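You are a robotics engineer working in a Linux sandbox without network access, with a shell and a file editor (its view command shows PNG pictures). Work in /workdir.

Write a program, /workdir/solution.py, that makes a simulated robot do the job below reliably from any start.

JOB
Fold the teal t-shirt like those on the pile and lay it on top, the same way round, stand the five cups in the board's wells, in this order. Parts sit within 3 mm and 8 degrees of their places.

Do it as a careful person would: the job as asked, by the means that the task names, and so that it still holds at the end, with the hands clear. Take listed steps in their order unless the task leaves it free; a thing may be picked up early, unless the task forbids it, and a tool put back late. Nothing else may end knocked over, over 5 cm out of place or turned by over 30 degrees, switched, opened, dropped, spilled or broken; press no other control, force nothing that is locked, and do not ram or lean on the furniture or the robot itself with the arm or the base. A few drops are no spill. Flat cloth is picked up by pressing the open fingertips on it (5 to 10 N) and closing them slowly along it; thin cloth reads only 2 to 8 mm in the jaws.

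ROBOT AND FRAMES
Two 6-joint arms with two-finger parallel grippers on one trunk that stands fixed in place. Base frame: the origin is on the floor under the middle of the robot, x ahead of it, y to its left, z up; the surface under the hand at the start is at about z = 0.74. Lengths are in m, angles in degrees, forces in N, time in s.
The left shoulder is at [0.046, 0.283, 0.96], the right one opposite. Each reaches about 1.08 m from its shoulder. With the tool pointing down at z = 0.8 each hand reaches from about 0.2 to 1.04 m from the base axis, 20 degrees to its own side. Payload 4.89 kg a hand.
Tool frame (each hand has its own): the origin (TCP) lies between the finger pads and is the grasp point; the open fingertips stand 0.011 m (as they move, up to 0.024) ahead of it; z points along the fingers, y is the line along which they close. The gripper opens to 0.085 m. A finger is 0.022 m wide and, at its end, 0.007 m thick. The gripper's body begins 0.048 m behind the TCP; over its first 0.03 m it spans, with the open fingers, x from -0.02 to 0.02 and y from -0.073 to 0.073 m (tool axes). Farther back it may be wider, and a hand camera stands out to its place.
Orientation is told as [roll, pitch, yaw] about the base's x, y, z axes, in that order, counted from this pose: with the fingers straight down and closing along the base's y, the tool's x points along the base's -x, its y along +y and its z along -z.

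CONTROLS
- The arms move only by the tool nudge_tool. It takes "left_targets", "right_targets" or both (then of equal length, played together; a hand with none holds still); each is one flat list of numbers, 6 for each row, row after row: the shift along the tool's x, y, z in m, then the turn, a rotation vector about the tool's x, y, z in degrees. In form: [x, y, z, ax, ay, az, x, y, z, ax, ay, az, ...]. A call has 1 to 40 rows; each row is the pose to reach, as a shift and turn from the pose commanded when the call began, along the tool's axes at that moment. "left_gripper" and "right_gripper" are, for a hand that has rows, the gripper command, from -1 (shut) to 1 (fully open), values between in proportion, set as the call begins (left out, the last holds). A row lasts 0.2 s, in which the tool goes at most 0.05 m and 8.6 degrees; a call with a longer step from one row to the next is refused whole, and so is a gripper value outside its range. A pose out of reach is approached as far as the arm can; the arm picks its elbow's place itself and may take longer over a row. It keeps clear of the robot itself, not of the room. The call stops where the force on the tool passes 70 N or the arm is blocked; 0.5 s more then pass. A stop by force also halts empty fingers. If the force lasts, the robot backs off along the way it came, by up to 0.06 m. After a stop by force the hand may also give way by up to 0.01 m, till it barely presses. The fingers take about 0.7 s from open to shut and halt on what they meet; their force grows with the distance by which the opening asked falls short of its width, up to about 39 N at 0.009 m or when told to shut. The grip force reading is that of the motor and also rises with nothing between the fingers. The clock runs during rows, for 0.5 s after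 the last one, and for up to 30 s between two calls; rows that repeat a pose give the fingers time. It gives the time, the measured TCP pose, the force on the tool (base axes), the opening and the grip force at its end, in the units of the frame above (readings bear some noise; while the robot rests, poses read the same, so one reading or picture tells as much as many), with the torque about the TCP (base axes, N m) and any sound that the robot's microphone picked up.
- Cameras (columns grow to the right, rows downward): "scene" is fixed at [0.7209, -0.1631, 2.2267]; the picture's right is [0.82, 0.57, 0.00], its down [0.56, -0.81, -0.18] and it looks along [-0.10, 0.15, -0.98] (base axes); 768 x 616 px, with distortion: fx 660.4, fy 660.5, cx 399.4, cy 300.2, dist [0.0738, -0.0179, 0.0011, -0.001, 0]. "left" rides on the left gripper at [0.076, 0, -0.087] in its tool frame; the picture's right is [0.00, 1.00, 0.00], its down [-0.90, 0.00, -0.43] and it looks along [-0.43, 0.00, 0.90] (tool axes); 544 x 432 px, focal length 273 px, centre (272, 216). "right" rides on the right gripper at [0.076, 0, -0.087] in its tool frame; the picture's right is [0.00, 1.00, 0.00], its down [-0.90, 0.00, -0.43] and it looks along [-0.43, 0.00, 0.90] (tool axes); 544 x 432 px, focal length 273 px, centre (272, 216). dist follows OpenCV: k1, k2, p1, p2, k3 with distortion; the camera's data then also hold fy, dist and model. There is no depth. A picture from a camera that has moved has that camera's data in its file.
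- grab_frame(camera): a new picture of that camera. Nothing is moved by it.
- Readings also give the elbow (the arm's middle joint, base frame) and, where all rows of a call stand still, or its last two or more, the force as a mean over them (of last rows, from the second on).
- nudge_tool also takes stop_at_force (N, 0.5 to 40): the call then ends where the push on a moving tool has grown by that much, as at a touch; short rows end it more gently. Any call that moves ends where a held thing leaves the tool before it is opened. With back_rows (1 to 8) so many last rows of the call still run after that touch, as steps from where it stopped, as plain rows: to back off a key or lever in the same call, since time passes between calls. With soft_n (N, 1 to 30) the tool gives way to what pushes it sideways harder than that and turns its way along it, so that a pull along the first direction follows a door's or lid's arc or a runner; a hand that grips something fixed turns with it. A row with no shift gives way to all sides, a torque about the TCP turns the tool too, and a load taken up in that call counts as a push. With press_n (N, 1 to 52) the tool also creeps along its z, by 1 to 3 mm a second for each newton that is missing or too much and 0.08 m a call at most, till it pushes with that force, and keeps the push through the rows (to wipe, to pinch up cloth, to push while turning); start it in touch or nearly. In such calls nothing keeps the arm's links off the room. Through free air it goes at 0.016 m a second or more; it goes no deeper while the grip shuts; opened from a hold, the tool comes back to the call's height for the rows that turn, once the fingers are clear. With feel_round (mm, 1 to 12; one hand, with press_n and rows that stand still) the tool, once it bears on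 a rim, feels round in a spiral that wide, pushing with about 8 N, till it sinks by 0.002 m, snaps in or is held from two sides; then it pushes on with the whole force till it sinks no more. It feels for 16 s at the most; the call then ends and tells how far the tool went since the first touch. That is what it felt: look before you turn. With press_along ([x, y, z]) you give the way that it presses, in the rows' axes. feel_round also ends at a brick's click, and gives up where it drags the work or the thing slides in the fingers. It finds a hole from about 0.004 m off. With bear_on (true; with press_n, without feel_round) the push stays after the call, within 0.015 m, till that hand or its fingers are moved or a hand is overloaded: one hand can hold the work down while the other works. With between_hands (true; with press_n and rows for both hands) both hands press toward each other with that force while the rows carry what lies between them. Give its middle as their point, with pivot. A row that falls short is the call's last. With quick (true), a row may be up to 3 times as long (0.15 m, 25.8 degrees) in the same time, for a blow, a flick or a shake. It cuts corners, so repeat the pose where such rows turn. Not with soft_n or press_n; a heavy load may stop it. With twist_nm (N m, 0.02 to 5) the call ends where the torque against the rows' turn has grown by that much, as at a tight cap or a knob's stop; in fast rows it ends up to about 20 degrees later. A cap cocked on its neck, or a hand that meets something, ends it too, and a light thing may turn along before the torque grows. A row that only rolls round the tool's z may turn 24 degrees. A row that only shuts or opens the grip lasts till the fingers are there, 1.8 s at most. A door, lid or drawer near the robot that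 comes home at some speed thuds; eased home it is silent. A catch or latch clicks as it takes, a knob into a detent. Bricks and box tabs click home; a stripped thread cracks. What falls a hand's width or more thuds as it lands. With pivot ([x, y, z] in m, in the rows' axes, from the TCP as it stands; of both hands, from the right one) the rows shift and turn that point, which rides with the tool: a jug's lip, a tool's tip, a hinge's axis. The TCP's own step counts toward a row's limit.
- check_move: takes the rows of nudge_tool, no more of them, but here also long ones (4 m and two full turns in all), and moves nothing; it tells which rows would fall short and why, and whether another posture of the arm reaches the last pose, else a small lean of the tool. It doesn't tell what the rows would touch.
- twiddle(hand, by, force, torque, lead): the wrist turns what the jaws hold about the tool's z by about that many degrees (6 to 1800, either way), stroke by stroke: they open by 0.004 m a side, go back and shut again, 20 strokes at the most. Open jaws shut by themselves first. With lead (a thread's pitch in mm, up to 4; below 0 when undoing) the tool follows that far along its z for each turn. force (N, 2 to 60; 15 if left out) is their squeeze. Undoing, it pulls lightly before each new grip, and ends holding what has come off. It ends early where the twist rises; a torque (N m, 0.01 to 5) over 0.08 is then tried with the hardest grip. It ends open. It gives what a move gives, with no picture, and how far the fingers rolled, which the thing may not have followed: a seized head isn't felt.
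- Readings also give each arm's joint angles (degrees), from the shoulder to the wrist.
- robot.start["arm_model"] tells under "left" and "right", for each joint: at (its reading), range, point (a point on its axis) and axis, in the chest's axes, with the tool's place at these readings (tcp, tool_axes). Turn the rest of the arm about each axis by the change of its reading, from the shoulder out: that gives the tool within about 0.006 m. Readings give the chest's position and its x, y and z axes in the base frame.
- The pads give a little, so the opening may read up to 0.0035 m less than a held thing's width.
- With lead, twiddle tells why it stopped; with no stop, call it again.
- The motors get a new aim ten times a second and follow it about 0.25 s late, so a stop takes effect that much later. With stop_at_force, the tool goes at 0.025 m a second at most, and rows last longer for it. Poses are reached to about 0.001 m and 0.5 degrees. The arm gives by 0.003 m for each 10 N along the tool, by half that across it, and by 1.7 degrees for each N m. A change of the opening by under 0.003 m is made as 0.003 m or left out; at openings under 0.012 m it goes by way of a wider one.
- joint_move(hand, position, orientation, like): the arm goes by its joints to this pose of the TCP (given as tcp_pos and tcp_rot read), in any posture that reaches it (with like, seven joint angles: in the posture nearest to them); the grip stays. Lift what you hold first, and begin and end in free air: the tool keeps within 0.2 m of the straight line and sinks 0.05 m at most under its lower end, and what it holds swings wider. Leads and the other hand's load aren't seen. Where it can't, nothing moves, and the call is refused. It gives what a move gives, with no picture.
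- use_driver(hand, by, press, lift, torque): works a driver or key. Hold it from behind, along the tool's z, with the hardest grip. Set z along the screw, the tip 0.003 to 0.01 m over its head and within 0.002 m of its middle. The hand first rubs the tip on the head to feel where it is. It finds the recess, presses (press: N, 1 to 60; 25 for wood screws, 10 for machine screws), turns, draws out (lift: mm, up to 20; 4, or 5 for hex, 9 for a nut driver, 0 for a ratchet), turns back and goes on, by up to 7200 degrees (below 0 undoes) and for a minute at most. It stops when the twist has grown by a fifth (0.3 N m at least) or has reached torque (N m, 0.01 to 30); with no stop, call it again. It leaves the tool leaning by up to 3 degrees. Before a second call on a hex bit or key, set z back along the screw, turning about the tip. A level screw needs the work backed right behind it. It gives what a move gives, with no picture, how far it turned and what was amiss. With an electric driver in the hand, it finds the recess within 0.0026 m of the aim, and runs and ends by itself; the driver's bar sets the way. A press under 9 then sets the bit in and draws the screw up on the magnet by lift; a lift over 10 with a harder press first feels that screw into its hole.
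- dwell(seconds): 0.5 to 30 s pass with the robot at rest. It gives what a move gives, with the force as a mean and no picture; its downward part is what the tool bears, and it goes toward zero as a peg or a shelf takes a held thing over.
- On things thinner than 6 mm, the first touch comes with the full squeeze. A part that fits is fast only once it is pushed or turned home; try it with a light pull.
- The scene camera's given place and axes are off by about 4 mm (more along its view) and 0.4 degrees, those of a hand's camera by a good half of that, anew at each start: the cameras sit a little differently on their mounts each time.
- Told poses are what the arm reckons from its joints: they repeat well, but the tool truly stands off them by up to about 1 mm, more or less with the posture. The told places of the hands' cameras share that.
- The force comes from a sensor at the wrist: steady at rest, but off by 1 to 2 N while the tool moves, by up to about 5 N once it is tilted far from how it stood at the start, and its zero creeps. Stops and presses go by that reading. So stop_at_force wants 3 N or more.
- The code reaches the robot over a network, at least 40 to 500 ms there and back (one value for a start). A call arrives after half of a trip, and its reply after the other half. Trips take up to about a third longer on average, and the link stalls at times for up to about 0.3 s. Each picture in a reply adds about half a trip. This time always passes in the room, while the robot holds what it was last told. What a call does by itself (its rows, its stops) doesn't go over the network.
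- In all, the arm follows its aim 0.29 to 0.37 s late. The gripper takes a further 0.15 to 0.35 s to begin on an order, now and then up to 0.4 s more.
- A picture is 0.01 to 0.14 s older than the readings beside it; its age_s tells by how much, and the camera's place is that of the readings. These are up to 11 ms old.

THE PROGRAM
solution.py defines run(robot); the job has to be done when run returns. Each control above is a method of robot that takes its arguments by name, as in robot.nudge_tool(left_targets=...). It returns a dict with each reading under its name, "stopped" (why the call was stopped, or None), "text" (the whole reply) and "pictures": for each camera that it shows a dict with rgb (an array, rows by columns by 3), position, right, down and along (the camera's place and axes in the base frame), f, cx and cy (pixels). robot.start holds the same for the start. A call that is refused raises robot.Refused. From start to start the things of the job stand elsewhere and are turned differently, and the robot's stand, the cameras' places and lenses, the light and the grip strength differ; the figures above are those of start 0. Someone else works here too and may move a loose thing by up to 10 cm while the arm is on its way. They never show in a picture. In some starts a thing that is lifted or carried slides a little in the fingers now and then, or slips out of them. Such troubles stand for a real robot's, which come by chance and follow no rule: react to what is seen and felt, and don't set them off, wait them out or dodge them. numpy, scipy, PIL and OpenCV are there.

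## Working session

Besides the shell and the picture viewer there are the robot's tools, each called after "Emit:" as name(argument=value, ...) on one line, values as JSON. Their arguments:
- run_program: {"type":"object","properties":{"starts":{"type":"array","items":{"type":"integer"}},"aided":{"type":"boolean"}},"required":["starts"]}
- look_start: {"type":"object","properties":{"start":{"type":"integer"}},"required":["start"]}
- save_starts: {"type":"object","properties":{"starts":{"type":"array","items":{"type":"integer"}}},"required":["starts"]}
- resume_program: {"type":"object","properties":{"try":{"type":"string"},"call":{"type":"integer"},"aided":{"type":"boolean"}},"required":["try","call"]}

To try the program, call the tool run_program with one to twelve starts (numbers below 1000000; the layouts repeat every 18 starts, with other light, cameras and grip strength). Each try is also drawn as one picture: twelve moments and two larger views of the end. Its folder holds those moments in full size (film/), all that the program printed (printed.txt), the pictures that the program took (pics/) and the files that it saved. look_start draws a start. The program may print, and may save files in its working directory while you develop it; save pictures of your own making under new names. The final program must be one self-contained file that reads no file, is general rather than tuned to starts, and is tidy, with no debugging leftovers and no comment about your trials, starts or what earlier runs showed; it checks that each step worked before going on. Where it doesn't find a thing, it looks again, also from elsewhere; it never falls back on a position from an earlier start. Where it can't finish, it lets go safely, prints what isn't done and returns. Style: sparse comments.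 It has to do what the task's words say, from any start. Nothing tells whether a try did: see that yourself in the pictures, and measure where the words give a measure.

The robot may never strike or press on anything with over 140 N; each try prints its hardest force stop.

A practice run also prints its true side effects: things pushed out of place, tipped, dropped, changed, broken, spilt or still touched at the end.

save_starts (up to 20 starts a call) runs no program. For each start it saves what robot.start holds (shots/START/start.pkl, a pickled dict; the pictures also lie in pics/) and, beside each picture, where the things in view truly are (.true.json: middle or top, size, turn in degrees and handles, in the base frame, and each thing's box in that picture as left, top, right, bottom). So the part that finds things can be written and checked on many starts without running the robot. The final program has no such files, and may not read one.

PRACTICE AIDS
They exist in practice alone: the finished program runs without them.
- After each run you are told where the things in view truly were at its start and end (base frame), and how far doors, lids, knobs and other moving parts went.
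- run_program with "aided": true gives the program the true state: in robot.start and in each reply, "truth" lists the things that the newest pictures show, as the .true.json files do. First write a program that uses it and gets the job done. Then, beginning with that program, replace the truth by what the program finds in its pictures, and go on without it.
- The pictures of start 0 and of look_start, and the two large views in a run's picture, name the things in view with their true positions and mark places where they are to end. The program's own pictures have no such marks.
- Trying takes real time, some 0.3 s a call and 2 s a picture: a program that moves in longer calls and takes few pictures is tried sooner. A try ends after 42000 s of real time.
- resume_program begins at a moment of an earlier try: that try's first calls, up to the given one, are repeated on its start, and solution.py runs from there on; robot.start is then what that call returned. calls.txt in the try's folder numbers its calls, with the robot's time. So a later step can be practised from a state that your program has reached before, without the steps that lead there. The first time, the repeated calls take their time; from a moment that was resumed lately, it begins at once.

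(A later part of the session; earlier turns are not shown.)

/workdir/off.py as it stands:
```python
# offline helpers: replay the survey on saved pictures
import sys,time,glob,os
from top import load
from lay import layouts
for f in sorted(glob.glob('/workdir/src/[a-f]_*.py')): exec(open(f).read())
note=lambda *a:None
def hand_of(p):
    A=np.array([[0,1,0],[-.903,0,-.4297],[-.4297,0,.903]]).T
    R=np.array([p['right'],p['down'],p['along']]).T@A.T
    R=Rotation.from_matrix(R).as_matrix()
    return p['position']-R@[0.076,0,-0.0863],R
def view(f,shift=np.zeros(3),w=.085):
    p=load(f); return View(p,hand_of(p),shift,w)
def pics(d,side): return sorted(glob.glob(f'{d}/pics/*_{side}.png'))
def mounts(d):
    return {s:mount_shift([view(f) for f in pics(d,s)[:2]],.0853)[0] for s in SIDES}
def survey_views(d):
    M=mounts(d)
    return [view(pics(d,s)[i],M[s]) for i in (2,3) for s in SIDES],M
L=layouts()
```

View /workdir/v/m.jpg

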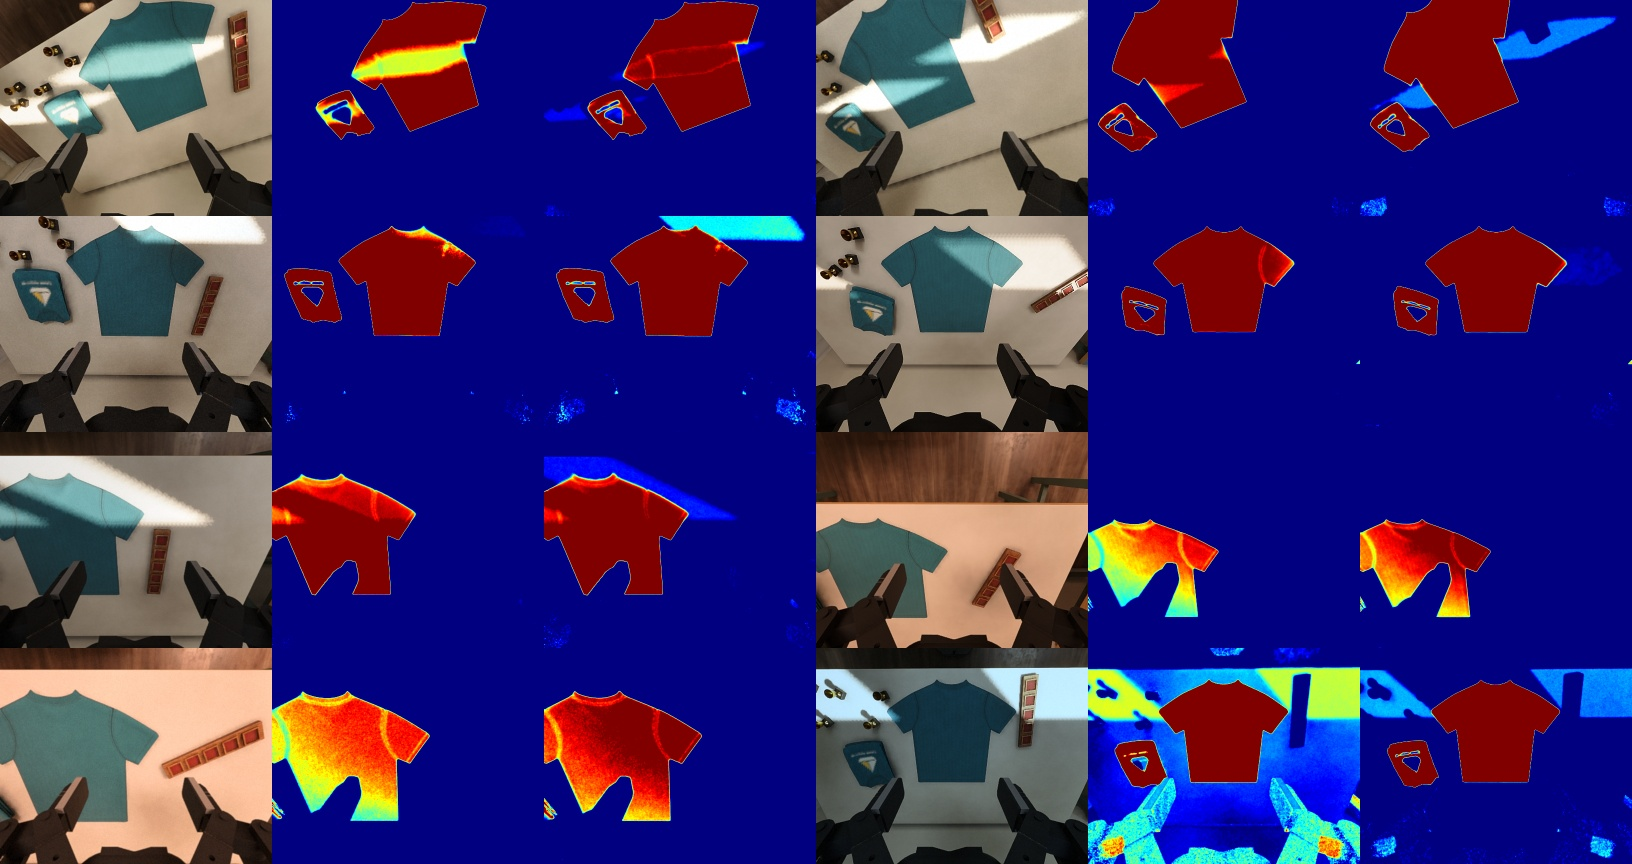

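```bash
cd /workdir && ls && wc -l src/* && cat t37.py
```

```text
__pycache__
arms.py
dev
ed.py
endv.py
keep
lay.py
mk.sh
mkfinal.sh
mks.sh
mont.py
mounts.py
off.py
pics
rep.py
rep2.py
rep3.py
rep4.py
rep5.py
rep6.py
runs
shots
solution.py
src
start0
t1.py
t10.py
t11.py
t12.py
t13.py
t14.py
t15.py
t16.py
t17.py
t18.py
t19.py
t2.py
t20.py
t21.py
t22.py
t23.py
t24.py
t25.py
t26.py
t27.py
t28.py
t29.py
t3.py
t30.py
t31.py
t32.py
t33.py
t34.py
t35.py
t36.py
t37.py
t4.py
t5.py
t6.py
t7.py
t8.py
t9.py
top.py
tv.py
v
wst.py
   84 src/a_geom.py
  287 src/b_view.py
  164 src/c_rig.py
  136 src/d_scene.py
  270 src/e_cups.py
  359 src/f_cloth.py
   17 src/g_main.py
 1317 total
from off import *
def raw(p):
    r,g,b=np.log(cv2.GaussianBlur(p['rgb'].astype(np.float32),(0,0),.7)+8).transpose(2,0,1); return r,(g+b)/2-r
REG=GRID[70:150:2,80:280:2]+TABLE*UP
def cast(d,s):
    v=[]
    for f in pics(d,s)[:2]:
        w=view(f); w.layers['t']=np.where(np.isfinite(w.layers['teal']),raw(load(f))[1],np.nan); v.append(w.at('t',REG))
    return np.nanpercentile(v,25)
cells=[]
for d,s,k in [('runs/042_start353','left',3),('runs/041_start323','left',3),('runs/041_start335','left',4),('runs/049_start1022','left',4),('shots/9029','left',0),('shots/9025','left',0),('shots/9026','left',0),('runs/052_start1061','left',5)]:
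    c=cast(d,s); p=load(pics(d,s)[k]); r,t=raw(p); print(d,round(c,2))
    old=np.clip(t/.4,0,1); new=np.clip((t-max(c+.1,-.08))/np.interp(np.exp(r),(140,200),(.4,.2)),0,1)
    f=lambda m: cv2.applyColorMap((255*m).astype(np.uint8),cv2.COLORMAP_JET)
    cells.append(cv2.resize(np.hstack([p['rgb'][...,::-1],f(old),f(new)]),None,fx=.5,fy=.5,interpolation=cv2.INTER_AREA))
cv2.imwrite('v/m.jpg',np.vstack([np.hstack(cells[i:i+2]) for i in range(0,8,2)]))
```

```bash
cd /workdir && cat src/a_*.py src/b_*.py
```

```text
"""Folds the t-shirt, lays it on the pile, then stands the five cups in the board's wells."""
import contextlib
import itertools

import cv2
import numpy as np
from scipy.ndimage import map_coordinates
from scipy.optimize import minimize
from scipy.spatial.transform import Rotation

TABLE = 0.74
UP = np.array([0.0, 0.0, 1.0])
DOWN = np.diag([-1.0, 1.0, -1.0])
SIDES = {"left": 1, "right": -1}


def mirrored(half):
    return np.array(half + [(u, -v) for u, v in half[::-1] if v], float)


# Flat things are (x, y, heading); their own coordinates are u along the heading and v to its left.
SHIRT = mirrored([(0, 0), (-0.004, 0.03), (-0.018, 0.053), (0.023, 0.142), (0.092, 0.26), (0.184, 0.203),
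                  (0.166, 0.1665), (0.434, 0.1665)])
FOLDED = mirrored([(0.093, 0), (0.096, 0.028), (0.106, 0.048), (0.085, 0.09), (-0.106, 0.083), (-0.113, 0.05)])
PILE_HALF, PILE_TOP = (0.115, 0.095), 0.782
CUP_HALF, PLINTH, CUP_TALL = 0.015, 0.017, 0.062
PLINTH_POINTS = np.array(list(itertools.product((-0.0147, 0.0147), (-0.0147, 0.0147), (0, PLINTH))))
BOWL_POINTS = np.array([(r * np.cos(a), r * np.sin(a), z) for a in np.radians(range(0, 360, 24))
                        for z, r in ((0.033, 0.005), (0.04, 0.0105), (0.049, 0.0135), (0.063, 0.015))])
BOARD_HALF, WELL_PITCH = (0.138, 0.027), 0.052
WELL_HALF, FELT_HALF, WELL_FLOOR, WELL_RIM = 0.0162, 0.0151, 0.754, 0.76


class Trouble(Exception):
    pass


def spin(x=0.0, y=0.0, z=0.0):
    return Rotation.from_rotvec([x, y, z], degrees=True).as_matrix()


def turn_of(R):
    return Rotation.from_matrix(R).as_rotvec(degrees=True)


def unit(v):
    return np.asarray(v, float) / np.linalg.norm(v)


def heading(deg):
    return np.array([np.cos(np.radians(deg)), np.sin(np.radians(deg)), 0.0])


def bearing(v):
    return np.degrees(np.arctan2(v[1], v[0]))


def wrap(deg, period=360):
    return (deg + period / 2) % period - period / 2


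def apart(a, b):
    return float(np.hypot(a[0] - b[0], a[1] - b[1]))


def place(thing, uv, z=TABLE):
    """From a thing's own coordinates to the base frame."""
    uv = np.asarray(uv, float)
    return (np.array([thing[0], thing[1], z]) + uv[..., :1] * heading(thing[2])
            + uv[..., 1:2] * heading(thing[2] + 90))


def local(thing, pts):
    d = np.asarray(pts, float)[..., :2] - np.asarray(thing[:2])
    return np.stack([d @ heading(thing[2])[:2], d @ heading(thing[2] + 90)[:2]], -1)


def box(a, b):
    return np.array([(a, b), (-a, b), (-a, -b), (a, -b)])


def outside(thing, half, pts):
    """How far points lie outside a thing's rectangle."""
    return np.linalg.norm(np.maximum(np.abs(local(thing, pts)) - half, 0), axis=-1)


# Seeing

class View:
    """A hand camera's picture as colour layers that can be sampled at places in the room."""

    def __init__(self, picture, hand, shift, opening):
        self.hand = hand
        self.camera = dict(picture, position=np.asarray(picture["position"]) + hand[1] @ shift)
        r, g, b = np.log(cv2.GaussianBlur(picture["rgb"].astype(np.float32), (0, 0), 0.7) + 8).transpose(2, 0, 1)
        rows, cols = np.indices(r.shape)
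        x, y = np.abs(cols - picture["cx"]) / picture["f"], (rows - picture["cy"]) / picture["f"]
        free = (y < 0.015 + 1.1 * opening) | (y < 0.6) & (x < 3.7 * opening - 0.015) | (y < 0.42) & (x > 0.45 + 0.8 * y)
        teal = np.clip(((g + b) / 2 - r) / 0.4, 0, 1)
        lit = free & (np.maximum(r, g) <= max(np.log(235), np.percentile(r[free], 30)))
        plain = lit & (teal <= np.percentile(teal[lit], 10) + 0.15)
        table = plain & (b >= np.percentile(b[plain], 60))
        red, yellow = (tint - np.median(tint[table]) for tint in (r - g, g - b))
        layers = {"teal": teal, "gold": np.clip((red + yellow) / 0.6, 0, 1), "yellow": np.clip(2 * yellow - 0.4, 0, 1),
                  "red": red, "felt": red - np.maximum(yellow, 0), "wood": np.clip(red / 0.3, 0, 1), "dark": -g}
        self.layers = {name: np.where(free, layer, np.nan) for name, layer in layers.items()} | {"r": r, "g": g}

    def pixels(self, pts, shift=0.0):
        cam = self.camera
        d = np.asarray(pts, float) - cam["position"] - shift
        depth = np.maximum(d @ cam["along"], 1e-3)[..., None]
        return cam["f"] * np.stack([d @ cam["right"], d @ cam["down"]], -1) / depth + (cam["cx"] - 0.5, cam["cy"] - 0.5)

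    def sample(self, layer, px):
        return map_coordinates(self.layers[layer], [px[..., 1], px[..., 0]], order=1, cval=np.nan)

    def at(self, layer, pts):
        return self.sample(layer, self.pixels(pts))

    def hide(self, layer, pts):
        cv2.fillConvexPoly(self.layers[layer], np.round(hull(self.pixels(pts))).astype(np.int32), np.nan)

    def steps(self, layer, edge, gap):
        """The layer's drop from inside to outside along an edge, and each sample's weight."""
        px, normal, weight = edge
        drop = self.sample(layer, px - gap * normal) - self.sample(layer, px + gap * normal)
        return np.nan_to_num(drop), weight * np.isfinite(drop)

    def contrast(self, layer, edge, gap, cap=np.inf):
        drop, weight = self.steps(layer, edge, gap)
        return np.clip(drop, -cap, cap) @ weight / max(weight.sum(), 0.5 * edge[2].sum())


def hull(px):
    return cv2.convexHull(px.reshape(-1, 2).astype(np.float32))[:, 0].astype(float)


def border(polygon, count=8, sides=slice(None)):
    """Sample points, outward normals and weights along the sides of a polygon."""
    step = np.roll(polygon, -1, 0) - polygon
    sense = np.sign(np.sum(polygon[:, 0] * step[:, 1] - polygon[:, 1] * step[:, 0]))
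    polygon, step = polygon[sides], step[sides]
    length = np.linalg.norm(step, axis=1) + 1e-9
    px = polygon[:, None] + step[:, None] * ((np.arange(count) + 0.5) / count)[:, None]
    normal = sense * step[:, ::-1] * [1, -1] / length[:, None]
    return px.reshape(-1, 2), normal.repeat(count, 0), length.repeat(count)


def joined(edges):
    return tuple(np.concatenate(part) for part in zip(*edges))


def fit(score, guess, scale, gaps):
    """Maximise score(parameters, gap) from coarse gaps to fine."""
    x, scale = np.array(guess, float), np.array(scale, float)
    for gap in gaps:
        simplex = np.vstack([np.zeros(len(x)), np.eye(len(x))]) * gap
        best = minimize(lambda d: -score(x + d * scale, gap), simplex[0], method="Nelder-Mead",
                        options=dict(initial_simplex=simplex, xatol=0.03 * gap, fatol=1e-3, maxfev=150))
        x = x + best.x * scale
    return x, -best.fun


def mount_shift(views, width):
    """The camera's offset on its mount, from where the finger pads show."""
    pad = np.array([(0.011, 0.001, -0.035), (0.011, 0.001, 0), (0.011, 0, 0), (-0.011, 0, 0),
                    (-0.011, 0, -0.023)]) + [0, width / 2, 0.0098]

    def score(shift, gap):
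        total = 0
        for view in views:
            tcp, R = view.hand
            shapes = [view.pixels(tcp + pad * [1, m, 1] @ R.T, R @ shift) for m in (1, -1)]
            seam, rim = (joined([border(shape, 10, sides) for shape in shapes]) for sides in ([0], [2, 3]))
            # A pad is darker than its finger, but its face may be lit more brightly than what lies behind it.
            steps = np.append(-view.steps("g", seam, gap)[0], np.abs([view.steps(c, rim, gap)[0] for c in "rg"]).max(0))
            total += np.average(np.clip(steps, -0.6, 0.6), weights=np.append(seam[2], rim[2]))
        return total / len(views) - 150 * shift @ shift

    grid = np.array(list(itertools.product(np.arange(-0.006, 0.007, 0.003), repeat=3)))
    seeds = sorted(grid, key=lambda shift: -score(shift, 5))[:3]
    return max((fit(score, seed, [0.0005] * 3, (4, 2, 1)) for seed in seeds), key=lambda found: found[1])


CELL = 0.005
GRID = np.stack(np.meshgrid(np.arange(0.25, 1.35, CELL), np.arange(-0.9, 0.9, CELL), 0.0, indexing="ij"), -1)[:, :, 0]


def evidence(views, layer, z, grid=GRID):
    """A layer seen from above: 1 for it, -1 against it, 0 where nothing is seen."""
    maps = np.array([view.at(layer, grid + z * UP) for view in views])
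    seen = np.isfinite(maps).sum(0)
    return np.where(seen > 0, 2 * np.nansum(maps, 0) / np.maximum(seen, 1) - 1, 0).astype(np.float32)


def painted(polygon, origin, shape):
    corners = np.round((polygon[:, 1::-1] - origin[1::-1]) / CELL).astype(np.int32)
    return cv2.fillPoly(np.zeros(shape, np.uint8), [corners], 1)


def search(signs, outline, angles=range(-180, 180, 6), trusted=box(1, 1)):
    """Where the trusted part of an outline best matches a map of evidence."""
    half = int(np.linalg.norm(outline, axis=1).max() / CELL) + 5
    found = []
    for angle in angles:
        inner, used = (painted(place((0, 0, angle), shape), np.full(2, -half * CELL), (2 * half + 1,) * 2)
                       for shape in (outline, trusted))
        kernel = (2.0 * inner - cv2.dilate(inner, np.ones((7, 7), np.uint8))) * used
        match = cv2.filter2D(signs, -1, kernel / np.abs(kernel).sum(), borderType=cv2.BORDER_CONSTANT)
        i = np.unravel_index(match.argmax(), match.shape)
        found.append((match[i], (*GRID[i][:2], angle)))
    return max(found)[1]


def fit_outline(views, layer, outline, guess, z, sides=slice(None)):
    """Fit a flat thing's outline; a side that faces the camera shows down to the table."""
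    middles, normals, _ = border(place(guess, outline)[:, :2], 1)
    drops = [(np.sum((v.camera["position"][:2] - middles) * normals, 1) > 0) * (z - TABLE) for v in views]

    def score(pose, gap):
        total = seen = whole = 0
        for view, drop in zip(views, drops):
            top, foot = (border(view.pixels(place(pose, outline, h)), 10, sides) for h in (z, (z + 3 * TABLE) / 4))
            px = np.where(drop[sides].repeat(10)[:, None] > 0, foot[0], top[0])
            step, weight = view.steps(layer, (px, *top[1:]), gap)
            total, seen, whole = total + step @ weight, seen + weight.sum(), whole + top[2].sum()
        return total / max(seen, 0.7 * whole / len(views))
    return fit(score, guess, (0.002, 0.002, 0.4), (10, 5, 2.5, 1.5))


def fit_pile(views, outline, guess, top):
    ways = (0, 180) if outline is FOLDED else (0,)
    return max((fit_outline(views, "teal", outline, np.add(guess, (0, 0, way)), top - 0.004) for way in ways),
               key=lambda found: found[1])


def patch(spot, half, cell=0.002):
    span = np.arange(-half, half, cell)
    return np.stack(np.meshgrid(spot[0] + span, spot[1] + span, 0.0, indexing="ij"), -1)[:, :, 0]


def cloth_points(view, spot, z):
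    """Points that cover the piece of cloth nearest to the spot, and its outline."""
    grid = patch(spot, 0.4)
    mask = (evidence([view], "teal", z, grid) > 0.05).astype(np.uint8)
    mask = cv2.morphologyEx(mask, cv2.MORPH_OPEN, np.ones((3, 3), np.uint8))
    pieces = [c for c in cv2.findContours(mask, cv2.RETR_EXTERNAL, cv2.CHAIN_APPROX_NONE)[0] if cv2.contourArea(c) > 3000]
    if not pieces:
        raise Trouble("the shirt is not in sight")
    piece = max(pieces, key=lambda c: cv2.pointPolygonTest(c, (len(grid) / 2, len(grid) / 2), True))
    return grid[cv2.drawContours(np.zeros_like(mask), [piece], 0, 1, -1) > 0], grid[piece[::8, 0, 1], piece[::8, 0, 0]]


def squared(points, guess):
    """A frame on the middle of a folded garment's near edge, and the garment's length and width."""
    turn = cv2.minAreaRect(local(guess, points).astype(np.float32))[2]
    guess = np.add(guess, (0, 0, wrap(turn, 90)))
    uv = local(guess, points)
    us = uv[:, 0].min() + np.ptp(uv[:, 0]) * np.array([0.1, 0.14, 0.18, 0.22, 0.26, 0.84, 0.87, 0.9])
    spans = np.array([np.percentile(uv[np.abs(uv[:, 0] - u) < 0.004, 1], [0, 100]) for u in us])
    slope, offset = np.polyfit(us, spans.mean(1), 1)
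    frame = (*place(guess, (0, offset))[:2], guess[2] + bearing((1, slope)))
    uv = local(frame, points)
    near, far = np.percentile(uv[np.abs(np.abs(uv[:, 1]) - 0.055) < 0.015, 0], [0.5, 99.5])
    return np.array([*place(frame, (near, 0))[:2], frame[2]]), far - near, np.ptp(uv[:, 1])


def change(before, after, layer, spot):
    """The share of the table around a spot that has gained or lost a colour between two views."""
    old, new = (evidence([view], layer, spot[2], patch(spot, 0.06)) for view in (before, after))
    return np.sum(old * new < -0.3) / max(np.sum(old * new != 0), 1000)


def cup_edges(view, cup, lying=False, z=TABLE):
    """The borders of a cup's bowl and of what shows of its plinth. A lying cup's bowl points along its heading."""
    R = spin(z=cup[2]) @ spin(y=90 * lying)
    foot = np.array([*cup[:2], z + CUP_HALF * lying]) - PLINTH / 2 * lying * R[:, 2]
    bowl, plinth = (hull(view.pixels(foot + part @ R.T)) for part in (BOWL_POINTS, PLINTH_POINTS))
    px, normal, weight = border(plinth, 8)
    middles, out, _ = border(bowl, 1)
    clear = (px @ out.T - np.sum(middles * out, 1)).max(1)
    return border(bowl, 2), (px, normal, weight * np.clip(clear / 2, 0, 1) + 1e-6)


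def fit_cup(view, bowl, lying=False):
    """Fit a cup whose bowl shows where that of a cup standing at this place would."""
    def parts(cup, gap):
        edges = cup_edges(view, cup, lying)
        return view.contrast("gold", edges[0], gap), view.contrast("dark", edges[1], gap, 0.6) / 0.6

    ray = (*bowl[:2], TABLE + 0.054) - view.camera["position"]
    pixel = np.linalg.norm(ray) / view.camera["f"]
    scale = (pixel, pixel, (1500 if lying else 3500) * pixel)
    if lying:
        low = bowl[:2] - ray[:2] / ray[2] * (0.054 - CUP_HALF)
        seeds = [(*(low - 0.043 * heading(a)[:2]), a) for a in range(0, 360, 10)]
    else:
        rough = fit(lambda cup, gap: parts(cup, gap)[0], (*bowl[:2], 0), scale, (4, 2))[0]
        seeds = [(*rough[:2], a) for a in range(0, 90, 10)]
    seed = max(seeds, key=lambda cup: sum(parts(cup, 2 + lying)))
    cup = fit(lambda c, gap: sum(parts(c, gap)), seed, scale, (4, 2, 1.2)[not lying:])[0]
    return np.append(cup, lying), np.sqrt(np.prod(np.maximum(parts(cup, max(2, 0.0025 / pixel)), 0)))


def distinct(fits):
    kept = []
    for found in sorted(fits, key=lambda f: -f[1]):
        if all(apart(found[0], other[0]) > 0.028 for other in kept):
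            kept.append(found)
    return kept


def find_bowls(view):
    def ring(size):
        samples = np.array([view.at("gold", GRID + size * heading(a) + (TABLE + 0.054) * UP) for a in range(0, 360, 30)])
        return np.nan_to_num(samples, nan=0.4).mean(0, dtype=np.float32)
    match = ring(0.009) - ring(0.024)
    peaks = np.argwhere((match > 0.4) & (match == cv2.dilate(match, np.ones((5, 5), np.uint8))))
    return [GRID[tuple(i)] for i in sorted(peaks, key=lambda i: -match[tuple(i)])[:14]]


def find_cups(view, wanted=lambda spot: True, least=0.5):
    """(cup, score) for each cup in sight."""
    found = []
    for bowl in filter(wanted, find_bowls(view)):
        fits = [fit_cup(view, bowl)]
        if fits[0][1] < 0.75:
            fits.append(fit_cup(view, bowl, True))
        found.append(max(fits, key=lambda f: f[1]))
    return distinct([f for f in found if f[1] > least])


def well_at(board, i):
    return np.array([*place(board, ((i - 2) * WELL_PITCH, 0))[:2], board[2]])


def well_edge(view, well):
    """The part of a well's red floor that shows past its rim."""
    floor, rim = (hull(view.pixels(place(well, box(half, half), z))).astype(np.float32)
                  for half, z in ((FELT_HALF, WELL_FLOOR), (WELL_HALF, WELL_RIM)))
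    area, shown = cv2.intersectConvexConvex(floor, rim)
    return border(shown[:, 0].astype(float) if area > 1 else floor.astype(float), 6)


def fit_wells(view, guess, wells):
    def score(board, gap):
        return view.contrast("red", joined([well_edge(view, well_at(board, i)) for i in wells]), gap, 0.5)
    pixel = np.linalg.norm(view.camera["position"] - (*guess[:2], TABLE)) / view.camera["f"]
    return fit(score, guess, (pixel, pixel, 500 * pixel), (5, 2.5, 1.2))


def felt_shows(view, well):
    """The share of a well's floor that shows red."""
    spots = np.array(list(itertools.product((-0.007, 0, 0.007), repeat=2)))
    return np.mean(np.nan_to_num(view.at("felt", place(well, spots, WELL_FLOOR))) > 0.17)


def bowl_shows(view, well):
    """How well a bowl shows just where that of a cup standing in the well would."""
    return view.contrast("yellow", cup_edges(view, well, z=WELL_FLOOR)[0], 3)


def find_board(views, known=()):
    outline = box(*BOARD_HALF)
    board, score = fit_outline(views, "wood", outline, search(evidence(views, "wood", 0.75), outline), 0.753)
    board[2] = wrap(board[2], 180)
    slid = [np.array([*place(board, (u, 0))[:2], board[2]]) for u in np.arange(-0.02, 0.021, 0.002)] + list(known)
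    wells = [[well_at(b, i) for i in range(5)] for b in slid]
    marks = [sum(max(v.contrast("red", well_edge(v, w), 3, 0.5), bowl_shows(v, w)) for w in row for v in views)
             for row in wells]
    return slid[np.argmax(marks)], score
```

```bash
cd /workdir && cat src/c_*.py src/d_*.py src/g_*.py; cat off.py
```

```text
# Moving. A pose is (TCP position, tool axes).

SHOULDER = {"left": np.array([0.06, 0.42, 0.96]), "right": np.array([0.06, -0.42, 0.96])}
PARKED = {side: (np.array([0.48, 0.52 * m, 1.0]), DOWN) for side, m in SIDES.items()}
LENS = np.array([0.076, 0.0, -0.087])
TIP, OPEN, CRUISE, FULL_STRETCH = 0.024, 0.085, 0.89, 0.8


def tool(yaw=0.0, lean=0.0):
    """Fingers down, leant so that they point along the yaw."""
    return spin(z=yaw) @ spin(y=-lean) @ DOWN


def at_tip(tip, R):
    """The pose that has the lowest corner of the shut fingertips at the height of tip."""
    return tip - TIP * R[:, 2] + 0.011 * abs(R[2, 0]) * UP, R


def moved(pose, by):
    return pose[0] + by, pose[1]


def tilt_and_yaw(R):
    axis = np.cross(-UP, R[:, 2])
    sine = np.linalg.norm(axis)
    tilt = axis / max(sine, 1e-9) * np.degrees(np.arctan2(sine, -R[2, 2]))
    return np.array([tilt[0], tilt[1], bearing((spin(*tilt).T @ R @ DOWN)[:, 0])])


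def blend(a, b, t):
    x, y, yaw = (1 - t) * tilt_and_yaw(a[1]) + t * tilt_and_yaw(b[1])
    return a[0] + t * (b[0] - a[0]), spin(x, y) @ tool(yaw)


def stretch(side, pose):
    """The distance from shoulder to wrist that the pose needs."""
    p, R = pose
    wrist = p - 0.242 * R[:, 2] - SHOULDER[side]
    out = heading(bearing(wrist) + SIDES[side] * np.degrees(np.arcsin(min(1, 0.134 / np.hypot(*wrist[:2])))))
    wrist = wrist - 0.1 * unit(np.cross(R[:, 2], np.cross(UP, out)))
    return np.hypot(wrist @ out, wrist[2])


def reaches(side, poses):
    return all(stretch(side, pose) <= FULL_STRETCH for pose in poses)


def raised(side, pose, z=CRUISE):
    pose = moved(pose, max(0, z - pose[0][2]) * UP)
    while stretch(side, pose) > FULL_STRETCH + 0.005:
        pose = moved(pose, 0.005 * heading(bearing(SHOULDER[side] - pose[0])))
    return pose


def lookout(side, spot, distance, yaw=0.0):
    """The steepest reachable pose that shows the spot clear of the fingers."""
    for tilt in range(0, 60, 3):
        R = tool(yaw, tilt - 11)
        pose = np.array([*spot[:2], TABLE]) - distance * tool(yaw, tilt)[:, 2] - R @ LENS, R
        if stretch(side, pose) < FULL_STRETCH - 0.02:
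            break
    return raised(side, pose)


def room(poses, width, cups):
    """The least gap between standing cups and the hand, taken as a set of balls."""
    finger = [(width / 2 + 0.002, 0.014, 0.01), (width / 2 + 0.004, -0.005, 0.012),
              (width / 2 + 0.014, -0.03, 0.016), (0.048 + 0.1 * width, -0.062, 0.018)]
    balls = np.array([(0, m * y, z, r) for y, z, r in finger for m in (1, -1)]
                     + [(0, 0, -0.08, 0.036), (0, 0, -0.13, 0.045), (0.076, 0, -0.097, 0.032),
                        (0, 0, -0.19, 0.05), (0, 0, -0.245, 0.062)])
    centres = np.array([p + balls[:, :3] @ R.T for p, R in poses])
    beside = np.maximum(np.linalg.norm(centres[..., None, :2] - cups, axis=-1).min(-1) - 0.017, 0)
    above = np.maximum(centres[..., 2] - TABLE - CUP_TALL, 0)
    return (np.hypot(beside, above) - balls[:, 3]).min()


class Rig:
    def __init__(self, robot):
        self.robot, self.last = robot, robot.start
        self.aim = {side: self.pose(side) for side in SIDES}
        self.mount = {side: np.zeros(3) for side in SIDES}

    def pose(self, side):
        R = Rotation.from_euler("xyz", self.last[side + "_tcp_rot"], degrees=True).as_matrix()
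        return np.array(self.last[side + "_tcp_pos"], float), R @ DOWN

    def width(self, side):
        return self.last[side + "_gripper_width"]

    def force(self, side):
        return np.array(self.last[side + "_ft_force"], float)

    def look(self, side, holding=False):
        return self.view(side, self.robot.grab_frame(camera=side), holding)

    def view(self, side, reply, holding=False):
        return View(reply["pictures"][side], self.pose(side), self.mount[side], 0 if holding else self.width(side))

    def send(self, rows, grip, settled, options):
        args = dict(options)
        for side, poses in rows.items():
            p0, R0 = self.aim[side]
            args[side + "_targets"] = [float(x) for p, R in poses for x in (*(R0.T @ (p - p0)), *turn_of(R0.T @ R))]
            if grip is not None:
                args[side + "_gripper"] = float(np.clip(2 * grip / OPEN - 1, -1, 1))
        self.last = self.robot.nudge_tool(**args)
        for side, poses in rows.items():
            astray = np.linalg.norm(self.pose(side)[0] - poses[-1][0]) > 0.008
            unsure = settled or astray or self.last["stopped"] or "press_n" in options
            self.aim[side] = self.pose(side) if unsure else poses[-1]
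        return self.last["stopped"]

    def follow(self, paths, grip=None, step=0.045, turn=8.0, hold=0, **options):
        """Run the hands through equally long lists of poses; tells why they stopped early, if they did."""
        rows, now = {side: [] for side in paths}, {side: self.aim[side] for side in paths}
        for goals in zip(*paths.values()):
            count = 1
            for side, goal in zip(paths, goals):
                x, y, yaw = tilt_and_yaw(goal[1]) - tilt_and_yaw(now[side][1])
                count = max(count, np.linalg.norm(goal[0] - now[side][0]) / step, (np.hypot(x, y) + abs(yaw)) / turn)
            for side, goal in zip(paths, goals):
                rows[side] += [blend(now[side], goal, t) for t in np.linspace(0, 1, int(np.ceil(count)) + 1)[1:]]
                now[side] = goal
        rows = {side: poses + poses[-1:] * hold for side, poses in rows.items()}
        total = max(map(len, rows.values()))
        for i in range(0, total, 40):
            part = {side: poses[i:i + 40] for side, poses in rows.items()}
            stopped = self.send(part, grip if i == 0 else None, hold and i + 40 >= total, options)
            if stopped:
                return stopped
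        return None

    def go(self, goals, **options):
        return self.follow({side: [pose] for side, pose in goals.items()}, **options)

    def shift(self, sides, by, **options):
        return self.go({side: moved(self.aim[side], by) for side in sides}, **options)

    def grip(self, sides, width):
        self.shift(sides, np.zeros(3), grip=width, hold=1)

    def travel(self, goals, grip=None, gently=False):
        """Go up, across and down, clear of all that stands on the table."""
        if any(self.aim[side][0][2] < CRUISE - 0.01 for side in goals):
            self.go({side: raised(side, self.aim[side]) for side in goals})
        over = {side: raised(side, pose) for side, pose in goals.items()}
        pace = {} if gently else dict(step=0.11, turn=22.0, quick=True)
        stopped = self.go(over, grip=grip, hold=1, **pace)
        if not stopped and any(np.linalg.norm(over[side][0] - goals[side][0]) > 0.001 for side in goals):
            stopped = self.go(goals, hold=1)
        return stopped

    def park(self, *sides):
        self.travel({side: PARKED[side] for side in sides}, OPEN)

    def look_at(self, side, spot, distance, yaw=0.0):
        goals = PARKED | {side: lookout(side, spot, distance, yaw)}
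        if self.travel(goals, OPEN):
            for hand in sorted(SIDES, key=lambda hand: hand == side):
                self.travel({hand: goals[hand]}, OPEN, gently=True)
        return self.look(side)


# The table as it is known

LOOKOUTS = [{"left": ((0.72, 0.42), 0.45, 0), "right": ((0.6, -0.36), 0.48, 0)},
            {"left": ((0.76, 0.1), 0.55, -25), "right": ((0.84, -0.3), 0.42, 0)},
            {"left": ((0.58, 0.4), 0.55, 10), "right": ((0.6, -0.1), 0.45, 25)},
            {"left": ((0.9, 0.4), 0.5, 0), "right": ((0.7, -0.5), 0.45, -20)}]


def posts(thing, half):
    """A rectangular thing as a fence of cup-sized posts."""
    return list(border(place(thing, box(half[0] - 0.017, half[1] - 0.017))[:, :2], 10)[0])


def footprint(cup):
    return [cup[:2]] + [place(cup, (0.04, 0))[:2]] * int(cup[3])


class Scene:
    def __init__(self, rig):
        self.rig = rig
        self.shirt = self.pile = self.board = self.table = self.middle = None
        self.cups, self.seated, self.cloth = [], [], np.zeros((0, 3))
        self.pile_outline, self.pile_top = FOLDED, PILE_TOP

    def tour(self):
        """Yield the views that have been gathered, after each pair of lookouts."""
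        views = []
        for stop in LOOKOUTS:
            self.rig.travel({side: lookout(side, *stop[side]) for side in SIDES}, OPEN)
            views += [self.rig.look(side) for side in SIDES]
            if len(views) > 2:
                yield views

    def calibrate(self):
        rig = self.rig
        first = {side: rig.view(side, rig.robot.start) for side in SIDES}
        rig.travel({side: lookout(side, *LOOKOUTS[0][side]) for side in SIDES}, OPEN)
        for side in SIDES:
            shift, score = mount_shift([first[side], rig.look(side)], rig.width(side))
            if score > 0.3:
                rig.mount[side] = shift

    def survey(self):
        self.calibrate()
        for views in self.tour():
            cloth = evidence(views, "teal", TABLE)
            self.shirt, shirt_score = fit_outline(views, "teal", SHIRT, search(cloth, SHIRT), TABLE + 0.002)
            cloth = evidence(views, "teal", PILE_TOP)
            cloth[painted(place(self.shirt, SHIRT), GRID[0, 0], cloth.shape) > 0] = -1
            self.pile, pile_score = fit_pile(views[1::2], FOLDED, search(cloth, FOLDED), PILE_TOP)
            self.board, board_score = find_board(views[::2])
            self.cups = self.loose_cups(views[1::2])[:5]
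            if min(shirt_score, pile_score, board_score) > 0.3 and len(self.cups) == 5:
                break
        if min(shirt_score, pile_score) < 0.25:
            raise Trouble("the flat shirt or its pile is not in sight")
        if board_score < 0.3:
            self.board = None
        top = cv2.morphologyEx((evidence(views, "wood", TABLE) < -0.2).astype(np.uint8), cv2.MORPH_CLOSE, np.ones((25, 25)))
        inner = cv2.erode(top, np.ones((21, 21)), borderValue=0) * (GRID[..., 0] > self.shirt[0] - 0.02)
        self.table = GRID[::3, ::3, :2][inner[::3, ::3] > 0]
        self.middle = np.array([self.shirt[0] + 0.05, -0.04])

    def find_pile(self):
        """Look at the pile from above, and again if it has moved."""
        for distance in (0.4, 0.4, 0.5):
            view = self.rig.look_at("right", self.pile, distance, self.pile[2])
            cloth = evidence([view], "teal", self.pile_top)
            cloth[outside(self.pile, PILE_HALF, GRID) > 0.11] = 0
            guess = search(cloth, self.pile_outline, self.pile[2] + np.arange(-40, 41, 5))
            pile, score = fit_pile([view], self.pile_outline, guess, self.pile_top)
            if score > 0.3:
                near, self.pile = apart(pile, self.pile) < 0.04, np.array([*pile[:2], wrap(pile[2])])
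                if near:
                    return
        raise Trouble("the pile is not in sight")

    def read_board(self):
        """Look at the board; gives the empty wells, and those where two looks agree that a cup sits badly."""
        doubted = []
        for turn in (0, 25, -25, 0, 25, -25):
            if self.board is None:
                self.board = next((board for board, score in map(find_board, self.tour()) if score > 0.3), None)
            if self.board is None:
                break
            view = self.rig.look_at("left", self.board, 0.3, wrap(self.board[2] + 90, 180) + turn)
            known, (board, score) = self.board, find_board([view], [self.board])
            board[2] = known[2] + wrap(board[2] - known[2], 180)
            self.board = board if score > 0.3 else None
            if score > 0.3 and apart(board, known) < 0.03:
                empty = [i for i in range(5)
                         if felt_shows(view, well_at(board, i)) > 0.7 and bowl_shows(view, well_at(board, i)) < 0.15]
                if len(empty) > 1:
                    self.board = fit_wells(view, board, empty)[0]
                wells = {i: well_at(self.board, i) for i in range(5) if i not in empty}
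                self.seated = [well[:2] for well in wells.values()]
                self.cups = [cup for cup in self.cups if outside(self.board, BOARD_HALF, cup) > 0.005]
                amiss = [i for i, well in wells.items() if bowl_shows(view, well) < 0.12]
                if amiss or not empty: note("board", empty, [round(float(bowl_shows(view, well)), 2) for well in wells.values()])
                if set(amiss) <= set(doubted):
                    return empty, amiss
                doubted = amiss
        raise Trouble("the board is not in sight")

    def loose_cups(self, views):
        fits = distinct([found for view in views for found in find_cups(view)])
        return [cup for cup, _ in fits if outside(self.pile, PILE_HALF, cup) > 0.005
                and (self.board is None or outside(self.board, BOARD_HALF, cup) > 0.005)]

    def find_cups(self, count):
        for views in self.tour():
            self.cups = self.loose_cups(views)
            if len(self.cups) >= count:
                break

    def forget(self, cup):
        self.cups = [other for other in self.cups if apart(other, cup) > 0.02]

    def obstacles(self, but=None):
        """Where things stand up from the table, as cup-sized posts."""
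        cups = [part for cup in self.cups if but is None or apart(cup, but) > 0.02 for part in footprint(cup)]
        board = [] if self.board is None else posts(self.board, BOARD_HALF)
        return np.array(cups + self.seated + board + posts(self.pile, PILE_HALF))

    def on_table(self, spot):
        return np.linalg.norm(self.table - spot[:2], axis=1).min() < 0.02

    def free_spot(self, wish, cup, allowed):
        """The nearest place to the wish that leaves room for a hand around a cup."""
        others = np.vstack([self.obstacles(cup), self.cloth[::40, :2]])
        for spot in self.table[np.argsort(np.linalg.norm(self.table - wish[:2], axis=1))]:
            if np.linalg.norm(others - spot, axis=1).min() > 0.075 and outside(self.pile, PILE_HALF, spot) and allowed(spot):
                return spot
        raise Trouble("there is no free place for a cup")


def run(robot):
    rig = Rig(robot)
    scene = Scene(rig)
    cups = Cups(rig, scene)
    undone = ["folding the shirt onto the pile", "standing the cups in the wells"]
    try:
        scene.survey()
        Shirt(rig, scene, cups).fold()
        undone.pop(0)
        cups.fill_wells()
    except (Trouble, robot.Refused) as trouble:
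        print(f"Stopped, as {trouble}. Not done: {'; '.join(undone)}.")
        cups.put_down()
        rig.grip(SIDES, CUP_OPEN)
    rig.park(*SIDES)
# offline helpers: replay the survey on saved pictures
import sys,time,glob,os
from top import load
from lay import layouts
for f in sorted(glob.glob('/workdir/src/[a-f]_*.py')): exec(open(f).read())
note=lambda *a:None
def hand_of(p):
    A=np.array([[0,1,0],[-.903,0,-.4297],[-.4297,0,.903]]).T
    R=np.array([p['right'],p['down'],p['along']]).T@A.T
    R=Rotation.from_matrix(R).as_matrix()
    return p['position']-R@[0.076,0,-0.0863],R
def view(f,shift=np.zeros(3),w=.085):
    p=load(f); return View(p,hand_of(p),shift,w)
def pics(d,side): return sorted(glob.glob(f'{d}/pics/*_{side}.png'))
def mounts(d):
    return {s:mount_shift([view(f) for f in pics(d,s)[:2]],.0853)[0] for s in SIDES}
def survey_views(d):
    M=mounts(d)
    return [view(pics(d,s)[i],M[s]) for i in (2,3) for s in SIDES],M
L=layouts()
```

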